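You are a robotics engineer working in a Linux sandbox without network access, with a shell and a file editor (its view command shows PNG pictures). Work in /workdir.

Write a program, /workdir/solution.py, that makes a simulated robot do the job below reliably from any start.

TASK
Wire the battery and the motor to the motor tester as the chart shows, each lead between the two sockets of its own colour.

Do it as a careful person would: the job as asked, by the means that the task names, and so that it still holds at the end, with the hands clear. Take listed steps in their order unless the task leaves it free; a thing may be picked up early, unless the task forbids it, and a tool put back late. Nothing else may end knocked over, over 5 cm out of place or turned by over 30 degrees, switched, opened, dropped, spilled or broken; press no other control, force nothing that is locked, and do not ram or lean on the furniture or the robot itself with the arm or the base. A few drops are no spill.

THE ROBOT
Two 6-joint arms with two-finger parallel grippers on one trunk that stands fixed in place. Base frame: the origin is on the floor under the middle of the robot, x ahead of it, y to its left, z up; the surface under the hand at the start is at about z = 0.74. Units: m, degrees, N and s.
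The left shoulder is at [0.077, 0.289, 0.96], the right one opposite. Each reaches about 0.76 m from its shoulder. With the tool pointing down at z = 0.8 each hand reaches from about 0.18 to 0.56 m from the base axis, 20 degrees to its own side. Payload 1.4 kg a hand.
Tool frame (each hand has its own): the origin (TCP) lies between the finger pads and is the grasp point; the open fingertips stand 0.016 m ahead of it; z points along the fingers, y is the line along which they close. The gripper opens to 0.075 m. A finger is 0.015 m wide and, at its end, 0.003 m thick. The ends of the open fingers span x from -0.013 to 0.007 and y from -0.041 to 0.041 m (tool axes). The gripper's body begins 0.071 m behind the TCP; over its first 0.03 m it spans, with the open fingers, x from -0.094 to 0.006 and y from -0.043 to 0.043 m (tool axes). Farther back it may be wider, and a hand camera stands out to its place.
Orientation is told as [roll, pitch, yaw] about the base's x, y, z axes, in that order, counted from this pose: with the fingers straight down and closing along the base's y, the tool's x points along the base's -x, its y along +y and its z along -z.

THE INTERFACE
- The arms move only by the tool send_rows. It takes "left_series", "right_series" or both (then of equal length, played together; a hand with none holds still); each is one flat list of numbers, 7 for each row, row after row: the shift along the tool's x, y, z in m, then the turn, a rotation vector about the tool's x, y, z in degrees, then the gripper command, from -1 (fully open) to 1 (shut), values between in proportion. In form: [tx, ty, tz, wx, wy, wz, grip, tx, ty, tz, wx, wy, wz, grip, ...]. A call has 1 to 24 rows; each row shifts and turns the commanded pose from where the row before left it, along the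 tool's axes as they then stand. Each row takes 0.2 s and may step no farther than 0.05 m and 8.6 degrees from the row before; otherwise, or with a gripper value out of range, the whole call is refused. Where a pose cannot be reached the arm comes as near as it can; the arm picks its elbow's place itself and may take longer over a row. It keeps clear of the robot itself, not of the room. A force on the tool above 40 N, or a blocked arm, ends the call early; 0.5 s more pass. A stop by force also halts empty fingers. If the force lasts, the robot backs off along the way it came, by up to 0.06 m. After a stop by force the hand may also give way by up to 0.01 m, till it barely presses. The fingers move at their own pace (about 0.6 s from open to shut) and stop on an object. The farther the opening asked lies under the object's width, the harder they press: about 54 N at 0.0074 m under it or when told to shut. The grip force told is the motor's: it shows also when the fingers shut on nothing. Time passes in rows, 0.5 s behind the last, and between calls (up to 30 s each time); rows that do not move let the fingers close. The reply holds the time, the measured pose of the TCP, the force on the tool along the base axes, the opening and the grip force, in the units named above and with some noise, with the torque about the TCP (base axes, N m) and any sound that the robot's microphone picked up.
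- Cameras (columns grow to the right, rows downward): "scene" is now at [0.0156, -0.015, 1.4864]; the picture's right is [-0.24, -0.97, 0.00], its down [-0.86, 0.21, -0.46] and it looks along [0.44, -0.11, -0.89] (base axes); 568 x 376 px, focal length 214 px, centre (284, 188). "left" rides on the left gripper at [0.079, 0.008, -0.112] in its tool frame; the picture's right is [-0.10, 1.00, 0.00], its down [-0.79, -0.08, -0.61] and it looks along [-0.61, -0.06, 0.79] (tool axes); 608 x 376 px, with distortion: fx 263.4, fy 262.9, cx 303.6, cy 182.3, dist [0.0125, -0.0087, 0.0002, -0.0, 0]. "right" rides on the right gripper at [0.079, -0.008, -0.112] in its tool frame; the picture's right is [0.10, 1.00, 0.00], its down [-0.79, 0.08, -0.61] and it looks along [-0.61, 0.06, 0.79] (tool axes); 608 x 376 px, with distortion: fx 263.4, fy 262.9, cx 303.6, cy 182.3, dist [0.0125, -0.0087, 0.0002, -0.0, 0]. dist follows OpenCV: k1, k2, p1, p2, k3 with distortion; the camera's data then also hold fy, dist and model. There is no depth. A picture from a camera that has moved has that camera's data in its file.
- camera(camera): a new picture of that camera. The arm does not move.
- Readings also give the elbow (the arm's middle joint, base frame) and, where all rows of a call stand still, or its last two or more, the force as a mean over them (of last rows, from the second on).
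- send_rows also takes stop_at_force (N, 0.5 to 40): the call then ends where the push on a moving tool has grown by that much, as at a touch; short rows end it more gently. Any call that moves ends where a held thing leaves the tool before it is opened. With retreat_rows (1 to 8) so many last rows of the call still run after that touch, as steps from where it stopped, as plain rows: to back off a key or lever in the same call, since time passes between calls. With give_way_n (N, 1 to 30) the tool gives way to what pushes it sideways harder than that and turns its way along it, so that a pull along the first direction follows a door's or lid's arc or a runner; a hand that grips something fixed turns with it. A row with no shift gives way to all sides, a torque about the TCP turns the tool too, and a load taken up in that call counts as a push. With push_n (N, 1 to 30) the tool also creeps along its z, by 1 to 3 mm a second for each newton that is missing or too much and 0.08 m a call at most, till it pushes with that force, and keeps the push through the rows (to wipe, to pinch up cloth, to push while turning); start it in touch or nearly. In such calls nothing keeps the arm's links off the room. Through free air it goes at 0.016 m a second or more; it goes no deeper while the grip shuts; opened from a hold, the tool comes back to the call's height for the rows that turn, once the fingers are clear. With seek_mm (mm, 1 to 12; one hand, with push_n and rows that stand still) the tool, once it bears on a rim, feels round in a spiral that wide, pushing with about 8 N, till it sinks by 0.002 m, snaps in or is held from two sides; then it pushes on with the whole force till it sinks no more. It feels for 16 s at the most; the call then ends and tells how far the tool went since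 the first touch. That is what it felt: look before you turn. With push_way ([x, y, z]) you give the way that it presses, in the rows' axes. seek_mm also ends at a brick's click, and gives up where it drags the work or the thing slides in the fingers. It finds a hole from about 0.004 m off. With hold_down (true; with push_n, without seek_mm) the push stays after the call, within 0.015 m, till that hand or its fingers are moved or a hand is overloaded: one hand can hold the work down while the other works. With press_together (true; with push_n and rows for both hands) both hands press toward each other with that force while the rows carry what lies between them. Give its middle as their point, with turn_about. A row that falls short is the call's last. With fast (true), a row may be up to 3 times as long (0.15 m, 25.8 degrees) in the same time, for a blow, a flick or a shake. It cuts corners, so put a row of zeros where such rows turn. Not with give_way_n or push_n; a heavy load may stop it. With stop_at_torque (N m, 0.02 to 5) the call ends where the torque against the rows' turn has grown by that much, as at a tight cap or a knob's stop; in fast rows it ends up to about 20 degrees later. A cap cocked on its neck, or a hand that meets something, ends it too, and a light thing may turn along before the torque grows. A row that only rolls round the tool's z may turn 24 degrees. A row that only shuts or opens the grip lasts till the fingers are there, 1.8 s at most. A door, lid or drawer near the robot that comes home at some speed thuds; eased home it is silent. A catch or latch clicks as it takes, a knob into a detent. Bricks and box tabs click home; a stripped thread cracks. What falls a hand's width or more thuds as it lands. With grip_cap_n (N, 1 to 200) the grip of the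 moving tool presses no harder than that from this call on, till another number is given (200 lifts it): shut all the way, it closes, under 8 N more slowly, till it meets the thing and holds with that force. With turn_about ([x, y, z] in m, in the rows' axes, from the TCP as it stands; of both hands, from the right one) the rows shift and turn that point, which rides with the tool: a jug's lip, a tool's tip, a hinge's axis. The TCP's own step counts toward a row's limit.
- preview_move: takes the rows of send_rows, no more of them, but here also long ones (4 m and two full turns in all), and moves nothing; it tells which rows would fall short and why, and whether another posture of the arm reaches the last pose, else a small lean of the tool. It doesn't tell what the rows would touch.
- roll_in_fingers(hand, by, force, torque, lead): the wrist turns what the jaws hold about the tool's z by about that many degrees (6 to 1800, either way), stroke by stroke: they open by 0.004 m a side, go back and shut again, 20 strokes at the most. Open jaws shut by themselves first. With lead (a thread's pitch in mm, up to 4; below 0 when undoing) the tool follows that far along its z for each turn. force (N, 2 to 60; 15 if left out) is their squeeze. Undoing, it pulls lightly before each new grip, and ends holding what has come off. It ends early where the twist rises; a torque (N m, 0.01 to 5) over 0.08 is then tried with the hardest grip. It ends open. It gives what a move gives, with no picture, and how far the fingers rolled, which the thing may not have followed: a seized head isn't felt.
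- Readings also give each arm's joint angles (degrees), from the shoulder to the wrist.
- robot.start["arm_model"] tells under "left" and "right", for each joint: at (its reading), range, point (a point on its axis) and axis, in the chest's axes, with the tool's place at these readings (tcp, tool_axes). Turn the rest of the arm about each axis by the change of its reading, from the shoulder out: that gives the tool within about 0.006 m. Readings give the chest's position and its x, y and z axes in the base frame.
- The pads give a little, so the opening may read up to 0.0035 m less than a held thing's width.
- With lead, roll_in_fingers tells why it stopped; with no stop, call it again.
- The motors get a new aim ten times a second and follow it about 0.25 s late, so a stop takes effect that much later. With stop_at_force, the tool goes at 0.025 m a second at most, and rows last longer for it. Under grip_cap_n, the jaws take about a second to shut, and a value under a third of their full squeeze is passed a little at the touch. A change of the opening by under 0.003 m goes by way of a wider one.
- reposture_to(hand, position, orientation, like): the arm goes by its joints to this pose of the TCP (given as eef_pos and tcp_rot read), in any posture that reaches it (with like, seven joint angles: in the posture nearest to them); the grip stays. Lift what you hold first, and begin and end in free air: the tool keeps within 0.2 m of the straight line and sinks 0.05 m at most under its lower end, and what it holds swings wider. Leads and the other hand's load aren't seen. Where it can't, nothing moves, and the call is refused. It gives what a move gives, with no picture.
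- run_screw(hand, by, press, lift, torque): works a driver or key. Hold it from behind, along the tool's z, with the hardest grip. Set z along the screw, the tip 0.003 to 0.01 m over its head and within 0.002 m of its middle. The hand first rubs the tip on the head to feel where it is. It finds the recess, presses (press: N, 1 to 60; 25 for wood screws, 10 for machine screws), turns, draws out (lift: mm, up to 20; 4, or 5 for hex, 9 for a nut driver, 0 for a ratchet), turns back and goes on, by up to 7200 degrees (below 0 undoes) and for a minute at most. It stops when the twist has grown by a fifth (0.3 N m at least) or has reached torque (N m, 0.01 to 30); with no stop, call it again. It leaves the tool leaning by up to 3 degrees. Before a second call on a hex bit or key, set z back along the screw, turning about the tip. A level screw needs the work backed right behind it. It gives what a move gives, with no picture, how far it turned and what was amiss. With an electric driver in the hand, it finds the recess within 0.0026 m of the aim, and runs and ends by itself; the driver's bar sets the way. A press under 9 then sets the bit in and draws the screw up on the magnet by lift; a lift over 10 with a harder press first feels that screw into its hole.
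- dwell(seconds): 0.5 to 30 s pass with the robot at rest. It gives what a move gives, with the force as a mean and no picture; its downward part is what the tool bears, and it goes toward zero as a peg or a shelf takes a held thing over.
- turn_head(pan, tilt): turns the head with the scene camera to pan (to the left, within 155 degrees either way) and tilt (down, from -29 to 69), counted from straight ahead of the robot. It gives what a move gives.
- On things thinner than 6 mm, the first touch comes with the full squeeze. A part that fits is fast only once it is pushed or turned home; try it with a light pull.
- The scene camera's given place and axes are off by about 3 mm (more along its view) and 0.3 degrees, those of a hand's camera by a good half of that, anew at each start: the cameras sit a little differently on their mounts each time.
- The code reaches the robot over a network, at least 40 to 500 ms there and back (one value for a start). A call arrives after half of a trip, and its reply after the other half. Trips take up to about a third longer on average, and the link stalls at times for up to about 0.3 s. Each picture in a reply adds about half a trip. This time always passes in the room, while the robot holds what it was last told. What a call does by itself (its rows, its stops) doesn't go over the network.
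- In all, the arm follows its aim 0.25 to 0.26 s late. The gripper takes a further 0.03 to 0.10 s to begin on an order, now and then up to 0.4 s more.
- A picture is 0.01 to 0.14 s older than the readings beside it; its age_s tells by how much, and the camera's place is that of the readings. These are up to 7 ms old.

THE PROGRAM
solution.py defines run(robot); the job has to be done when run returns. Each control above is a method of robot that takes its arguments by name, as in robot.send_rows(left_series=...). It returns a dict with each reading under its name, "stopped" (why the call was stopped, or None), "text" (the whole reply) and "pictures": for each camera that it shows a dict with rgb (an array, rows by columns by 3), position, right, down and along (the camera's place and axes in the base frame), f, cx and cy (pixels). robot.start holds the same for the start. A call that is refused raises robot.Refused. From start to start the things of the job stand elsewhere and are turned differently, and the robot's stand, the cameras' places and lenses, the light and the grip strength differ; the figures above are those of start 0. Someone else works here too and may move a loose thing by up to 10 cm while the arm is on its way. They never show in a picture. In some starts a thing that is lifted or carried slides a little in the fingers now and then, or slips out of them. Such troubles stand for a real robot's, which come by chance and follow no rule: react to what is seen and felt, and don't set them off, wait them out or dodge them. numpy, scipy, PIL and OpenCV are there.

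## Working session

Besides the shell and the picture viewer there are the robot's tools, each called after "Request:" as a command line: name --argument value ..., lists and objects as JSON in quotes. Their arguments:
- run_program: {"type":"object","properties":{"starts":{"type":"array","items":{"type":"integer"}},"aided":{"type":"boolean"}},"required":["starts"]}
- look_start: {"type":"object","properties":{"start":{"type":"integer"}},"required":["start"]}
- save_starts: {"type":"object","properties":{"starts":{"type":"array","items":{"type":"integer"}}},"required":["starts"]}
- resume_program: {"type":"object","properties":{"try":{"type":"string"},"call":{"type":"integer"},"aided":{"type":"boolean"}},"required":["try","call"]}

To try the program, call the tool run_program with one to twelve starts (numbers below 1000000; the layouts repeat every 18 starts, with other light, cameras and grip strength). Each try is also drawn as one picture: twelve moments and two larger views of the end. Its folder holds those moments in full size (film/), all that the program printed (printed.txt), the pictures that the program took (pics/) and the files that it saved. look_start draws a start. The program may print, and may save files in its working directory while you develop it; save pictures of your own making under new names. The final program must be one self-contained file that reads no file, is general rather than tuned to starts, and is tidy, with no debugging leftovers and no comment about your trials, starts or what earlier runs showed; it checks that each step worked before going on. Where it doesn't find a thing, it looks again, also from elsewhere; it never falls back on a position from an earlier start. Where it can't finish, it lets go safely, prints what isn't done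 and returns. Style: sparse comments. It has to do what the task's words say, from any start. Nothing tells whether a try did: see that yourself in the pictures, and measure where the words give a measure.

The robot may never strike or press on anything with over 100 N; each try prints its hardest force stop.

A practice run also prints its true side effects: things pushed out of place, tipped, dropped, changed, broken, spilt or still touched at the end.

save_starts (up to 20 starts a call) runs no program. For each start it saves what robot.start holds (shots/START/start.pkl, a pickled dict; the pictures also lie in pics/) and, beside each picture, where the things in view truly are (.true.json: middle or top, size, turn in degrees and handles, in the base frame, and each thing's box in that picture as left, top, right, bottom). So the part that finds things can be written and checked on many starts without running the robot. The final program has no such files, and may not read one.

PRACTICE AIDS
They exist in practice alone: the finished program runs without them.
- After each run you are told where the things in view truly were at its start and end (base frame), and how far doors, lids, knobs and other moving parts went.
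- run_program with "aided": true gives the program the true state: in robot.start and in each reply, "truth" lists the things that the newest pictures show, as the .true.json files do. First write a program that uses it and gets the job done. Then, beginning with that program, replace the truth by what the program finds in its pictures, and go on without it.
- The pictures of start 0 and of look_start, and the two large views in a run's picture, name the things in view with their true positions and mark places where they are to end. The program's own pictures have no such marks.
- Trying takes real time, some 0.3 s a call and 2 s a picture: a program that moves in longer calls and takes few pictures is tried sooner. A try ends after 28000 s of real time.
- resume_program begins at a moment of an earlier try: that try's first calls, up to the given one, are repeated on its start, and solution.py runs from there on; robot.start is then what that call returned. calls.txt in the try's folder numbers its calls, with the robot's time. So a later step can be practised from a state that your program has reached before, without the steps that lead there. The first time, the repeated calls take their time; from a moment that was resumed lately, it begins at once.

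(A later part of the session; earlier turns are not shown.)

```bash
cd /workdir && cat src/e_job.py dev.py
```

```text
Plan = namedtuple('Plan', 'cost arm plug lean backward device spot')
LEANS = rad([20, 26, 32])
HOVER = 0.045
CARRY_LEVEL = TABLE + 0.062
PAD_GIVE = rad(0.15)  # a held plug tips by so much for each newton of push


def grip_pose(plug, lean, height=0.0, at=GRIP_AT, backward=False):
    """The hand astride a plug, its lowest fingertips beside the point at, that high over the table."""
    hand = hand_pose(np.zeros(3), plug[3] + np.pi * backward, lean)
    at = at + (lean - LEANS[0]) * 0.01
    tip = plug_pose(plug).along(REAR + FRONT - at if backward else at).p
    return hand.shifted(np.r_[tip[:2], TABLE + height] - hand(FINGERTIP))


def tip_height(hand):
    return hand(FINGERTIP)[2] - TABLE


class Job:
    def __init__(self, robot):
        self.belief = Belief()
        self.scene = Scene(self.belief)
        self.arms = [Arm(robot, side, self.belief) for side in ('left', 'right')]
        self.active = None
        self.troubles = []
        self.overviews = []
        self.searches = 0

    # Looking round

    def park(self, arm):
        arm.open_to(0.003)
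        arm.travel(hand_pose([0.27, 0.33 * arm.sign, 0.96], 0, rad(10)))

    def use(self, arm):
        if self.active is not arm:
            self.park(self.other(arm))
            self.active = arm

    def other(self, arm):
        return self.arms[arm is self.arms[0]]

    def overview(self, arm, point, colours, yaw=0.0, level=0.9, least=0.6):
        """Looks down on the table round a point, from as near as the arm gets."""
        self.use(arm)
        shoulder = arm.chain.points[1, :2]
        way = point[:2] - 0.03 * np.array([np.cos(yaw), np.sin(yaw)]) - shoulder
        way *= np.clip(np.linalg.norm(way), 0.2, 0.44) / np.linalg.norm(way)
        arm.open_to(0.003)
        arm.travel(hand_pose(np.r_[shoulder + way, level], yaw, rad(8)))
        view = self.scene.look(arm)
        self.scene.scan(view, colours, least)
        self.overviews = self.overviews[-1:] + [view]

    def survey(self):
        """Finds the three devices and the leads. True if the devices were found."""
        scene = self.scene
        for x, y, z, lean in ((0.34, 0.06, 0.91, 28), (0.40, 0.16, 0.86, 32), (0.30, -0.04, 0.88, 30), (0.46, 0.08, 0.9, 24)):
            for arm in self.arms[::-1] if self.active is self.arms[1] else self.arms:
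                self.use(arm)
                arm.open_to(0.003)
                arm.travel(hand_pose([x, y * arm.sign, z], 0, rad(lean)))
                scene.spot_devices(scene.look(arm, 45))
                if all(device in self.belief for device in PANELS):
                    self.overview(arm, scene.bench()([-0.11, 0.12 * arm.sign, 0]), COLOURS, level=0.92)
            if len(self.overviews) == 2:
                break
        return all(device in self.belief for device in PANELS)

    def search(self, colours):
        """Looks for missing plugs from ever new places."""
        scene = self.scene
        for _ in range(4):
            self.searches += 1
            k = self.searches
            left = (0.1, -0.1, -0.26, 0.26, 0.0)[k % 5]
            point = scene.bench()([(-0.09, -0.17, -0.05)[k % 3], left, 0])
            arm = self.arms[int(point[1] < 0)]
            self.overview(arm, point, colours, rad((0, -35, 20, -60)[k % 4]) * arm.sign, 0.88, 0.6 if k < 4 else 0.5)
            if any(scene.loose[colour] for colour in colours):
                return

    # Choosing

    def ease(self, arm, plug, lean, backward=False):
        """The joint margin for gripping a lying plug; below zero where that cannot be done."""
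        low, high = (grip_pose(plug, lean, height, backward=backward) for height in (0, HOVER))
        return -1 if self.scene.bumps(low) else min(arm.margin(low), arm.margin(high))

    def direct_plans(self, plug):
        scene = self.scene
        for arm in self.arms:
            for lean in LEANS:
                ease = self.ease(arm, plug.values, lean)
                for device in scene.empty(plug.colour) if ease > 3 else []:
                    seated = plug_values(scene.seated(device, plug.colour))
                    margin = min(ease, arm.margin(grip_pose(seated, lean, SOCKET_Z - PLUG_Z)) - 5)
                    if margin > 3:
                        cost = 8 * (lean - LEANS[0]) + max(0, 15 - margin) / 10 + 0.3 * (arm is not self.active)
                        yield Plan(cost, arm, plug, lean, False, device, None)

    def relay_plans(self, plug):
        """Ways to lay a plug down where it can be taken up again for its socket."""
        scene, bench = self.scene, self.scene.bench()
        sockets = [scene.socket(device, plug.colour).p for device, colour in SOCKETS if colour == plug.colour]
        empty = [scene.socket(device, plug.colour).p for device in scene.empty(plug.colour)]
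        grips = [(arm, lean, backward) for backward in (False, True) for lean in rad([20, 8, 30]) for arm in self.arms
                 if self.ease(arm, plug.values, lean, backward) > 2]
        spots = []
        for ahead in (-0.09, -0.12, -0.15):
            for left in np.arange(-0.24, 0.25, 0.024):
                for yaw in rad([0, 35, -35, 70, -70]):
                    spot = np.r_[bench([ahead, left, 0])[:2], PLUG_Z, yaw, 0]
                    rear = plug_pose(spot).along(BOOT).p
                    if len(empty) == 2 or max(np.linalg.norm(rear - s + 0.04 * bench.R[:, 0]) for s in sockets) < 0.2:
                        crowding = max(view.clutter(view.camera(self.belief), finger_room(spot, GRIP_AT)).mean()
                                       for view in self.overviews)
                        spots.append((8 * min(np.linalg.norm(rear - s) for s in empty) + abs(yaw) + 6 * crowding
                                      + self.trouble(spot), spot))
        halfway = None
        for cost, spot in sorted(spots, key=lambda s: s[0]) if grips else []:
            for arm, lean, backward in grips:
                if self.ease(arm, spot, lean, backward) > 4:
                    plan = Plan(5 + cost, arm, plug, lean, backward, None, spot)
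                    if any(p.cost < 1.5 for p in self.direct_plans(plug._replace(values=spot))):
                        return [plan]
                    halfway = halfway or plan._replace(cost=cost + 8)
                    break
        return [halfway] if halfway else []

    def trouble(self, values):
        return sum(np.linalg.norm(values[:2] - place[:2]) < 0.015 for place in self.troubles)

    def choose(self):
        """A begun lead goes first, then free plugs near the panels, which other leads would soon cover."""
        scene, plans = self.scene, []
        for colour in COLOURS:
            plugs, empty = scene.loose[colour], scene.empty(colour)
            for plug in plugs if empty else []:
                cost = (4 * plug.crowding + 2 * (1 - plug.quality) + 2 * self.trouble(plug.values) - 4 * (len(empty) == 1)
                        - 10 * max(p.values[0] for p in plugs))
                options = list(self.direct_plans(plug))
                for plan in options:
                    crossed = len(plugs) == 2 and (plan.device == empty[0]) != (plug is max(plugs, key=lambda p: p.values[1]))
                    way = np.linalg.norm(scene.socket(plan.device, colour).p[:2] - plug.values[:2])
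                    plans.append(plan._replace(cost=plan.cost + cost + 0.8 * crossed + 2 * way))
                if not options:
                    plans.append(Plan(cost + (2 if len(empty) == 1 else 5), None, plug, None, False, None, None))
        for plan in sorted(plans, key=lambda p: p.cost):
            for ready in [plan] if plan.arm else self.relay_plans(plan.plug):
                return ready
        return None

    # Picking up

    def follow(self, view, colour, guess=None):
        """Refines the place of the plug under the hand. False if it is not there."""
        if guess is not None:
            self.belief.put('plug', guess, [0.01, 0.01, 0.001, 0.2, 0.03])
        fit, quality = view.fit_plug(self.belief, [view.arm.side, 'plug'], lying, colour, (5, 3, 2))
        if quality > 0.45:
            self.belief.accept(fit)
        return quality > 0.45

    def pick_up(self, plan):
        arm, colour, scene, belief = plan.arm, plan.plug.colour, self.scene, self.belief

        def astride(height, at=GRIP_AT):
            return grip_pose(belief['plug'], plan.lean, height, at, plan.backward)

        self.use(arm)
        arm.open_to(OPENING)
        arm.travel(grip_pose(plan.plug.values, plan.lean, HOVER, backward=plan.backward))
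        view = scene.look(arm)
        scene.scan(view, [colour], 0.5)
        near = [p for p in scene.loose[colour] if np.linalg.norm(p.values[:2] - plan.plug.values[:2]) < 0.02
                and abs(wrap(p.values[3] - plan.plug.values[3])) < rad(20)]
        plug = min(near, key=lambda p: np.linalg.norm(p.values[:2] - plan.plug.values[:2]), default=None)
        if plug is None or not self.follow(view, colour, plug.values):
            return False
        camera = view.camera(belief)
        tried = self.trouble(plug.values)
        landings = sorted((GRIP_AT, -0.019, -0.011, -0.006, -0.001), key=lambda at: 3 * abs(at - GRIP_AT)
                          + view.clutter(camera, finger_room(belief['plug'], at)).mean())
        at = GRIP_AT if plan.backward else landings[tried % 3]
        arm.go((astride(0.018, at), 0.004))
        if not self.follow(scene.look(arm), colour):
            return False
        arm.nudge((astride(0.013, at), 0.002))
        for force in (4, 7):
            arm.go((astride(-0.005, at), 0.002), stop_at_force=force)
            if tip_height(arm.pose()) < 0.0025:
                break
        height = tip_height(arm.pose())
        if height > 0.0055:
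            return False
        if abs(height) < 0.002:
            belief.accept(belief.solve([arm.side], lambda v: np.array([tip_height(arm.pose(v)) / 0.0007])))
        if at != GRIP_AT:
            arm.nudge((astride(tip_height(arm.pose()) + 0.0005), 0.002))
            belief.loosen('plug', [0.002, 0.002, 0, 0.05, 0])
            self.follow(scene.look(arm), colour)
        if self.close_on(arm, colour, lying(belief), plan.backward):
            scene.loose[colour] = [p for p in scene.loose[colour] if p is not plug]
            return True
        return False

    def close_on(self, arm, colour, pose, backward=False):
        """Grips the plug at pose. True if the fingers' width and the picture show it well held."""
        held = plug_values(Pose(np.zeros(3), DOWN) @ arm.pose().inv() @ pose)
        held[1], held[3] = 0, np.pi * backward
        arm.move_fingers(0)
        self.belief.put('held', held, [0.0015, 0.0005, 0.001, 0.02, 0.03])
        if self.holds(arm) and self.watch(arm, colour)[0] > 0.4:
            return True
        arm.move_fingers(OPENING)
        return False

    @staticmethod
    def holds(arm):
        return 0.009 < arm.width < 0.0125

    def watch(self, arm, colour, touching=None):
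        """Measures the held plug anew, which may have slid. It may be touching a socket's panel."""
        belief, view = self.belief, self.scene.look(arm)
        camera, hand = view.camera(belief), view.hand(belief)

        def ends(pose):
            return camera.pixels(pose([[REAR, 0, 0], [TIP, 0, 0]]))

        before = hand @ in_hand(belief)
        slides = np.arange(-0.01, 0.0101, 0.001)
        scores = [view.plug_scores(camera, before.along(s), colour, np.zeros((1, 2)))[0] - 8 * abs(s) for s in slides]
        loose = [0.002, 0.0003, 0.002, 0.02, 0.08]
        belief.put('slid', belief['held'] + np.r_[plug_pose(belief['held']).R[:, 0] * slides[np.argmax(scores)], 0, 0], loose)
        fit, quality = view.fit_plug(belief, ['slid'], lambda v: hand @ in_hand(v, 'slid'), colour)
        moved = abs(ends(hand @ in_hand(fit.values, 'slid')) - ends(before)).max()
        if moved > 1.5 and quality > 0.5:
            belief.put('held', fit.values['slid'], loose)
        elif touching:
            belief.loosen('held', loose)

        def place(values):
            return view.hand(values) @ in_hand(values)

        def contact(values):
            return [touching.inv()(place(values).along(TIP).p)[0] / 0.0004] if touching else []

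        fit, quality = view.fit_plug(belief, [arm.side, 'held'], place, colour, (3, 2), contact)
        if quality > 0.4:
            belief.accept(fit)
        return quality, moved

    # Plugging in

    def carry(self, arm, goal):
        """Draws the held plug out from under whatever lies on it and takes it over goal."""
        plug = arm.pose() @ in_hand(self.belief)
        back = plug.along(-0.015).shifted(UP * 0.012)
        arm.go((back @ in_hand(self.belief).inv(), 0.006), (back.raised(CARRY_LEVEL) @ in_hand(self.belief).inv(), 0.012))
        if self.holds(arm):
            arm.cross_to(goal.raised(CARRY_LEVEL) @ in_hand(self.belief).inv(), 0.02)
        return self.holds(arm)

    def lay_down(self, arm, spot):
        hand = plug_pose(spot) @ in_hand(self.belief).inv()
        arm.go((hand.shifted(UP * (0.014 - tip_height(hand))), 0.008))
        arm.go((hand.shifted(UP * -tip_height(hand)), 0.003), stop_at_force=5)
        self.let_go(arm)

    def let_go(self, arm):
        arm.move_fingers(OPENING)
        hand = arm.pose()
        arm.go((hand.shifted(-0.02 * hand.R[:, 2]), 0.005))

    def push(self, arm, socket, depth, force, tilt=0.0, step=0.005):
        """Presses the pin toward this depth, the hand kept in line with the hole. Gives the depth reached."""
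        plug = (socket @ Pose(np.zeros(3), axes(0, tilt - PAD_GIVE * force))).along(depth - TIP)
        hand, push = plug @ in_hand(self.belief).inv(), force * socket.R[:, 0]
        arm.press(hand, np.r_[push, np.cross(plug.p - hand.p, push)], step)
        return self.pin_tip(arm, socket)[0] - 0.0004 * force

    def pin_tip(self, arm, socket):
        return socket.inv()((arm.pose() @ in_hand(self.belief)).along(TIP).p)

    def push_home(self, arm, socket):
        """Pushes ever harder until the plug snaps in, then eases off. True if the snap was heard."""
        arm.heard = ''
        for force, tilt in ((13, 0), (16, -2), (18, 1), (21, -2.5)):
            depth = self.push(arm, socket, PIN, force, rad(tilt))
            if 'snap' in arm.heard or depth < 0.003 or not self.holds(arm):
                break
        self.push(arm, socket, PIN if 'snap' in arm.heard else max(depth, 0), 0, step=0.008)
        return 'snap' in arm.heard

    def plug_in(self, arm, device, colour):
        """With the plug held over the place before its socket. True if it ends in the socket."""
        def hand_at(depth, aside=(0, 0)):
            socket = self.scene.socket(device, colour)
            return Pose(socket(np.r_[depth - TIP, aside]), socket.R) @ in_hand(self.belief).inv()

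        arm.go((hand_at(-0.022), 0.005))
        for aside in 1e-3 * np.array([[0, 0], [0, 0], [0, -3], [0, 3], [3, 0], [-3, 0]]):
            for depth in (-0.007, -0.004, -0.004):
                if not self.holds(arm):
                    return False
                quality, moved = self.watch(arm, colour)
                lean = np.arcsin(hand_at(0).R[:, 2] @ self.scene.socket(device, colour).R[:, 0])
                if quality < 0.3 or not rad(11) < lean < rad(42) or arm.margin(hand_at(PIN)) < 1:
                    return False
                tip = self.pin_tip(arm, self.scene.socket(device, colour))
                if tip[0] > -0.011 and np.linalg.norm(tip[1:] - aside) < 0.0015 and moved < 1.5:
                    break
                arm.nudge((hand_at(depth, aside), 0.002))
            socket = self.scene.socket(device, colour)
            socket = Pose(socket(np.r_[0, aside]), socket.R)
            arm.nudge((hand_at(-0.002, aside), 0.002))
            if self.push(arm, socket, 0.007, 4, step=0.002) > 0.0035:
                socket = Pose(socket(np.r_[0, 0.5 * self.pin_tip(arm, socket)[1:]]), socket.R) if aside.any() else socket
                if self.push_home(arm, socket) or self.push(arm, socket, 0.0, -2) > 0.004:
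                    self.let_go(arm)
                    return True
            elif self.holds(arm):
                self.watch(arm, colour, socket)
            arm.go((hand_at(-0.012), 0.003))
        return False

    def carry_out(self, plan):
        arm, colour, scene = plan.arm, plan.plug.colour, self.scene
        if not self.pick_up(plan):
            self.troubles.append(plan.plug.values)
            return
        if plan.device is None:
            if self.carry(arm, plug_pose(plan.spot)):
                self.lay_down(arm, plan.spot)
            self.troubles.append(plan.plug.values)
        else:
            before = scene.seated(plan.device, colour).along(-0.045)
            if self.carry(arm, before) and self.plug_in(arm, plan.device, colour):
                scene.filled.add((plan.device, colour))
            elif self.holds(arm):
                arm.go((arm.pose().shifted(-0.035 * before.R[:, 0]), 0.008))
                self.lay_down(arm, np.r_[before.along(-0.03).p[:2], PLUG_Z, plug_values(before)[3], 0])
        if scene.empty(colour):
            ends = [p.values[:2] for p in scene.loose[colour]] or [plan.plug.values[:2]]
            here = arm.pose().p[:2] - [0.07, 0]
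            way = np.mean(ends, 0) - here
            self.overview(arm, here + way * min(0.6, 0.15 / np.linalg.norm(way)), [c for c in COLOURS if scene.empty(c)])

    def work(self):
        if not self.survey():
            return
        for _ in range(60):
            missing = [colour for colour in COLOURS if self.scene.empty(colour)]
            if not missing:
                return
            plan = self.choose()
            if plan:
                self.carry_out(plan)
            else:
                self.search(missing)

    def finish(self):
        for arm in self.arms:
            if arm.grip == 1:
                self.let_go(arm)
            self.park(arm)
        for device, colour in SOCKETS:
            if (device, colour) not in self.scene.filled:
                print(f'Not done: the {colour} lead is not plugged into the {device}.')


def run(robot):
    job = Job(robot)
    try:
        job.work()
    except robot.Refused as refusal:
        print('Stopped, a move was refused:', refusal)
    job.finish()


# ---- development hooks
import pickle as _pk, time as _tm, traceback as _tb
np.set_printoptions(precision=4, suppress=True, linewidth=220)
_LOG=[];_ST={'calls':0,'truth':None,'t':0,'job':None}
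def _mm(v): return np.round(np.asarray(v)*1000,1)
def _pv(v): return '(%.0f %.0f %.1f y%.0f p%.1f)'%(v[0]*1e3,v[1]*1e3,v[2]*1e3,np.degrees(v[3]),np.degrees(v[4]))
def _truth(colour=None):
    T=_ST['truth'] or []
    return ' '.join('%s[%.0f %.0f %.0f y%.0f t%.0f]'%(t['name'][:3],*(np.array(t['centre'])*1e3),t['yaw']+90,t['tilt']) for t in T if 'plug' in t['name'] and (colour is None or colour in t['name']))
class _Robot:
    def __init__(s,r): s._r=r;s.start=r.start;s.Refused=r.Refused;_ST['truth']=r.start.get('truth')
    def __getattr__(s,n):
        f=getattr(s._r,n)
        def call(**k):
            r=f(**k);_ST['calls']+=1
            if r.get('truth') is not None:_ST['truth']=r['truth']
            if n=='send_rows':
                side='left' if 'left_series' in k else 'right'
                _ST['F']=r[side+'_force'];_ST['t']=r['time_s']
                extra=[l for l in r['text'].split('\n') if not l.startswith(('time_s','left_','right_','chest','head',"left joints","right joints",'stops so far')) and 'as much as was asked' not in l]
                if extra or np.linalg.norm(r[side+'_force'])>22:print('      #%d'%_ST['calls'],side,extra,r[side+'_force'])
            return r
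        return call
_look=Arm.look
def _l(self):
    v=_look(self);j=_ST['job']
    _LOG.append(dict(side=self.side,pic={k:x for k,x in v.picture.items()},q=v.q,width=v.width,call=_ST['calls'],mean=self.belief.mean.copy(),cov=self.belief.cov.astype(np.float64),index=dict(self.belief.index),filled=set(j.scene.filled),truth=_ST['truth'],balance=self.balance,where=[f.name for f in _tb.extract_stack()[-5:-1]]))
    _LOG[-1]['pic']['rgb']=cv2.imencode('.png',v.picture['rgb'])[1]
    return v
Arm.look=_l
def _wrap(cls,name,before=None,after=None):
    f=getattr(cls,name)
    def g(self,*a,**k):
        if before:before(self,*a,**k)
        r=f(self,*a,**k)
        if after:after(self,r,*a,**k)
        return r
    setattr(cls,name,g)
def _n(): return '#%d p%d'%(_ST['calls'],len(_LOG)-1)
_wrap(Job,'survey',after=lambda s,r:print(_n(),'survey',r,{d:s.belief[d] for d in PANELS if d in s.belief}))
_wrap(Scene,'scan',after=lambda s,r,v,cs,*a,**k:print('   ',_n(),'scan',v.arm.side,' '.join('%s%s q%.2f c%.2f'%(c[:3],_pv(p.values),p.quality,p.crowding) for c in cs for p in s.loose[c])))
_wrap(Job,'carry_out',before=lambda s,p:print(_n(),'t=%.0f PLAN'%_ST['t'],p.arm.side,p.plug.colour,_pv(p.plug.values),'lean %.0f'%np.degrees(p.lean),'back' if p.backward else '',p.device,'' if p.spot is None else 'RELAY '+_pv(p.spot),'cost %.1f'%p.cost,_truth(p.plug.colour)))
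_wrap(Job,'follow',after=lambda s,r,v,c,*a:print('   ',_n(),'follow',r,_pv(s.belief['plug'])))
_wrap(Job,'close_on',before=lambda s,arm,*a:_ST.update(h=tip_height(arm.pose())),after=lambda s,r,arm,c,*a:print('   ',_n(),'close',r,'h %.1f'%(_ST['h']*1e3),'w %.1f'%(arm.width*1e3)))
_wrap(Job,'pick_up',after=lambda s,r,p:r or print('   ',_n(),'PICK FAILED h %.1f'%(tip_height(p.arm.pose())*1e3),_truth(p.plug.colour)))
_wrap(Job,'watch',after=lambda s,r,arm,c,*a:print('   ',_n(),'watch','TOUCH' if a else '','q%.2f moved %.1f'%r,_pv(s.belief['held']),'w %.1f'%(arm.width*1e3),'world',_pv(plug_values(arm.pose()@in_hand(s.belief))),_truth(c)))
_wrap(Job,'push',before=lambda s,arm,so,*a,**k:_ST.update(tip=s.pin_tip(arm,so)),after=lambda s,r,arm,so,d,F,*a,**k:print('   ',_n(),'push',F,'from',_mm(_ST['tip']),'depth %.1f'%(r*1e3),_mm(s.pin_tip(arm,so)),_ST['F']))
_wrap(Job,'carry',after=lambda s,r,arm,*a:r or print('   ',_n(),'LOST in carry',arm.width))
_wrap(Job,'plug_in',after=lambda s,r,arm,d,c:print('   ',_n(),'IN' if r else 'PLUG_IN FAILED',d,c,_truth(c)))
_wrap(Job,'search',before=lambda s,c:print(_n(),'SEARCH',c))
_init=Job.__init__
def _i(self,robot): _ST['job']=self;_init(self,robot)
Job.__init__=_i
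_run=run
def run(robot):
    t=_tm.time();c=_tm.process_time()
    try:_run(_Robot(robot))
    finally:
        _pk.dump(dict(log=_LOG,start={k:v for k,v in robot.start.items()}),open('log.pkl','wb'))
        print('END calls',_ST['calls'],'pictures',len(_LOG),'filled',len(_ST['job'].scene.filled),'real %.0f cpu %.0f'%(_tm.time()-t,_tm.process_time()-c))
```

```bash
cd /workdir && sed -i 's/least=0.6)/least=0.66)/' src/d_scene.py src/e_job.py && sed -i '/view.scanned = True/d' src/d_scene.py && cat src/*.py dev.py > solution.py && python -c "import solution"
```

```text
(no output)
```

Request:
run_program --starts '[0]' --aided true

```text
start 0: the program ran to its end; ended at 1242 s after 627 calls; force stops 1, the hardest at 204 N; side effects: none; picture: runs/011_start0/film.png
truly, at the start (base frame, m): black lead middle [0.349, 0.218, 0.743]; black plug middle [0.438, 0.244, 0.746], turned -89.0 degrees; black plug middle [0.439, 0.196, 0.746], turned -89.0 degrees; orange lead middle [0.321, 0.086, 0.743]; orange plug middle [0.412, 0.064, 0.746], turned -118.0 degrees; orange plug middle [0.389, 0.022, 0.746], turned -118.0 degrees; red lead middle [0.356, -0.057, 0.743]; red plug middle [0.444, -0.027, 0.746], turned -86.0 degrees; red plug middle [0.447, -0.074, 0.746], turned -86.0 degrees; blue lead middle [0.301, -0.125, 0.743]; blue plug middle [0.393, -0.114, 0.746], turned -98.0 degrees; blue plug middle [0.386, -0.162, 0.746], turned -98.0 degrees; yellow lead middle [0.295, -0.308, 0.743]; yellow plug middle [0.36, -0.242, 0.746], turned -59.0 degrees; yellow plug middle [0.385, -0.284, 0.746], turned -59.0 degrees; brown card tray left inner wall middle [0.363, -0.386, 0.741], turned to 0.0 degrees (shut 90.0, open 0.0)
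truly, at the end (base frame, m): black lead middle [0.397, 0.048, 0.766]; black plug middle [0.481, 0.12, 0.77], turned -89.0 degrees; black plug middle [0.481, -0.006, 0.77], turned -90.0 degrees; orange lead middle [0.417, -0.178, 0.762]; orange plug middle [0.478, -0.102, 0.77], turned -89.0 degrees; orange plug middle [0.481, -0.242, 0.77], turned -92.0 degrees; red lead middle [0.425, 0.105, 0.761]; red plug middle [0.48, 0.15, 0.77], turned -89.0 degrees; red plug middle [0.48, 0.022, 0.77], turned -90.0 degrees; blue lead middle [0.382, -0.18, 0.772]; blue plug middle [0.428, -0.232, 0.747], turned -136.0 degrees; blue plug middle [0.481, -0.187, 0.77], turned -90.0 degrees; yellow lead middle [0.409, -0.161, 0.755]; yellow plug middle [0.481, -0.074, 0.77], turned -89.0 degrees; yellow plug middle [0.478, -0.215, 0.77], turned -89.0 degrees; brown card tray left inner wall middle [0.363, -0.386, 0.741], turned to 0.0 degrees (shut 90.0, open 0.0)
truly, parts that move: brown card tray left inner wall turns from 90 (shut) to 0 (open) degrees: 0 at the start, 0 to 0 on the way, 0 at the end; brown card tray left wall top turns from 90 (shut) to 0 (open) degrees: 0 at the start, 0 to 0 on the way, 0 at the end; brown card tray left front ear turns from 90 (shut) to 0 (open) degrees: 0 at the start, 0 to 0 on the way, 0 at the end; brown card tray left outer wall turns from 90 (shut) to 0 (open) degrees: 0 at the start, 0 to 0 on the way, 0 at the end
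151 scan left 
    #559 p152 scan right blu(396 -221 746.0 y-60 p0.1) q0.53 c0.52
#559 p152 t=1101 PLAN right blue (396 -221 746.0 y-60 p0.1) lean 20  tester  cost 7.4 blu[428 -232 747 y-46 t85] blu[481 -187 770 y0 t90]
    #562 p153 scan right 
    #562 p153 PICK FAILED h 49.5 blu[428 -232 747 y-46 t85] blu[481 -187 770 y0 t90]
#562 p153 SEARCH ['blue']
    #566 p154 scan left blu(412 -238 745.9 y-59 p-0.1) q0.56 c0.43
#566 p154 t=1116 PLAN right blue (412 -238 745.9 y-59 p-0.1) lean 20  tester  cost 5.2 blu[428 -232 747 y-46 t85] blu[481 -187 770 y0 t90]
    #570 p155 scan right 
    #570 p155 PICK FAILED h 46.6 blu[428 -232 747 y-46 t85] blu[481 -187 770 y0 t90]
#570 p155 SEARCH ['blue']
    #573 p156 scan right 
    #575 p157 scan right blu(377 -153 746.0 y97 p0.1) q0.59 c0.36
#575 p157 t=1133 PLAN right blue (377 -153 746.0 y97 p0.1) lean 20  tester  cost 2.8 blu[428 -232 747 y-46 t85] blu[481 -187 770 y0 t90]
    #578 p158 scan right 
    #578 p158 PICK FAILED h 44.7 blu[428 -232 747 y-46 t85] blu[481 -187 770 y0 t90]
#578 p158 SEARCH ['blue']
    #582 p159 scan left 
    #585 p160 scan right 
    #588 p161 scan left 
    #591 p162 scan right 
#591 p162 SEARCH ['blue']
    #593 p163 scan right blu(413 -234 746.0 y-54 p0.3) q0.50 c0.48
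#593 p163 t=1171 PLAN right blue (413 -234 746.0 y-54 p0.3) lean 20  tester  cost 7.2 blu[428 -232 747 y-46 t85] blu[481 -187 770 y0 t90]
    #596 p164 scan right 
    #596 p164 PICK FAILED h 47.1 blu[428 -232 747 y-46 t85] blu[481 -187 770 y0 t90]
#596 p164 SEARCH ['blue']
    #600 p165 scan left 
    #603 p166 scan right 
    #606 p167 scan left 
    #609 p168 scan right blu(371 -210 746.1 y-73 p-0.3) q0.55 c0.28
#609 p168 t=1203 PLAN right blue (371 -210 746.1 y-73 p-0.3) lean 20  tester  cost -3.3 blu[428 -232 747 y-46 t85] blu[481 -187 770 y0 t90]
    #612 p169 scan right 
    #612 p169 PICK FAILED h 46.0 blu[428 -232 747 y-46 t85] blu[481 -187 770 y0 t90]
#612 p169 SEARCH ['blue']
    #615 p170 scan right blu(410 -235 746.0 y-54 p0.0) q0.60 c0.47
#615 p170 t=1216 PLAN right blue (410 -235 746.0 y-54 p0.0) lean 20  tester  cost 9.0 blu[428 -232 747 y-46 t85] blu[481 -187 770 y0 t90]
    #618 p171 scan right 
    #618 p171 PICK FAILED h 47.6 blu[428 -232 747 y-46 t85] blu[481 -187 770 y0 t90]
#618 p171 SEARCH ['blue']
    #622 p172 scan left 
    #625 p173 scan right blu(367 -203 746.0 y-64 p0.2) q0.54 c0.30
Not done: the blue lead is not plugged into the tester.
END calls 627 pictures 174 filled 9 real 1741 cpu 38
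```

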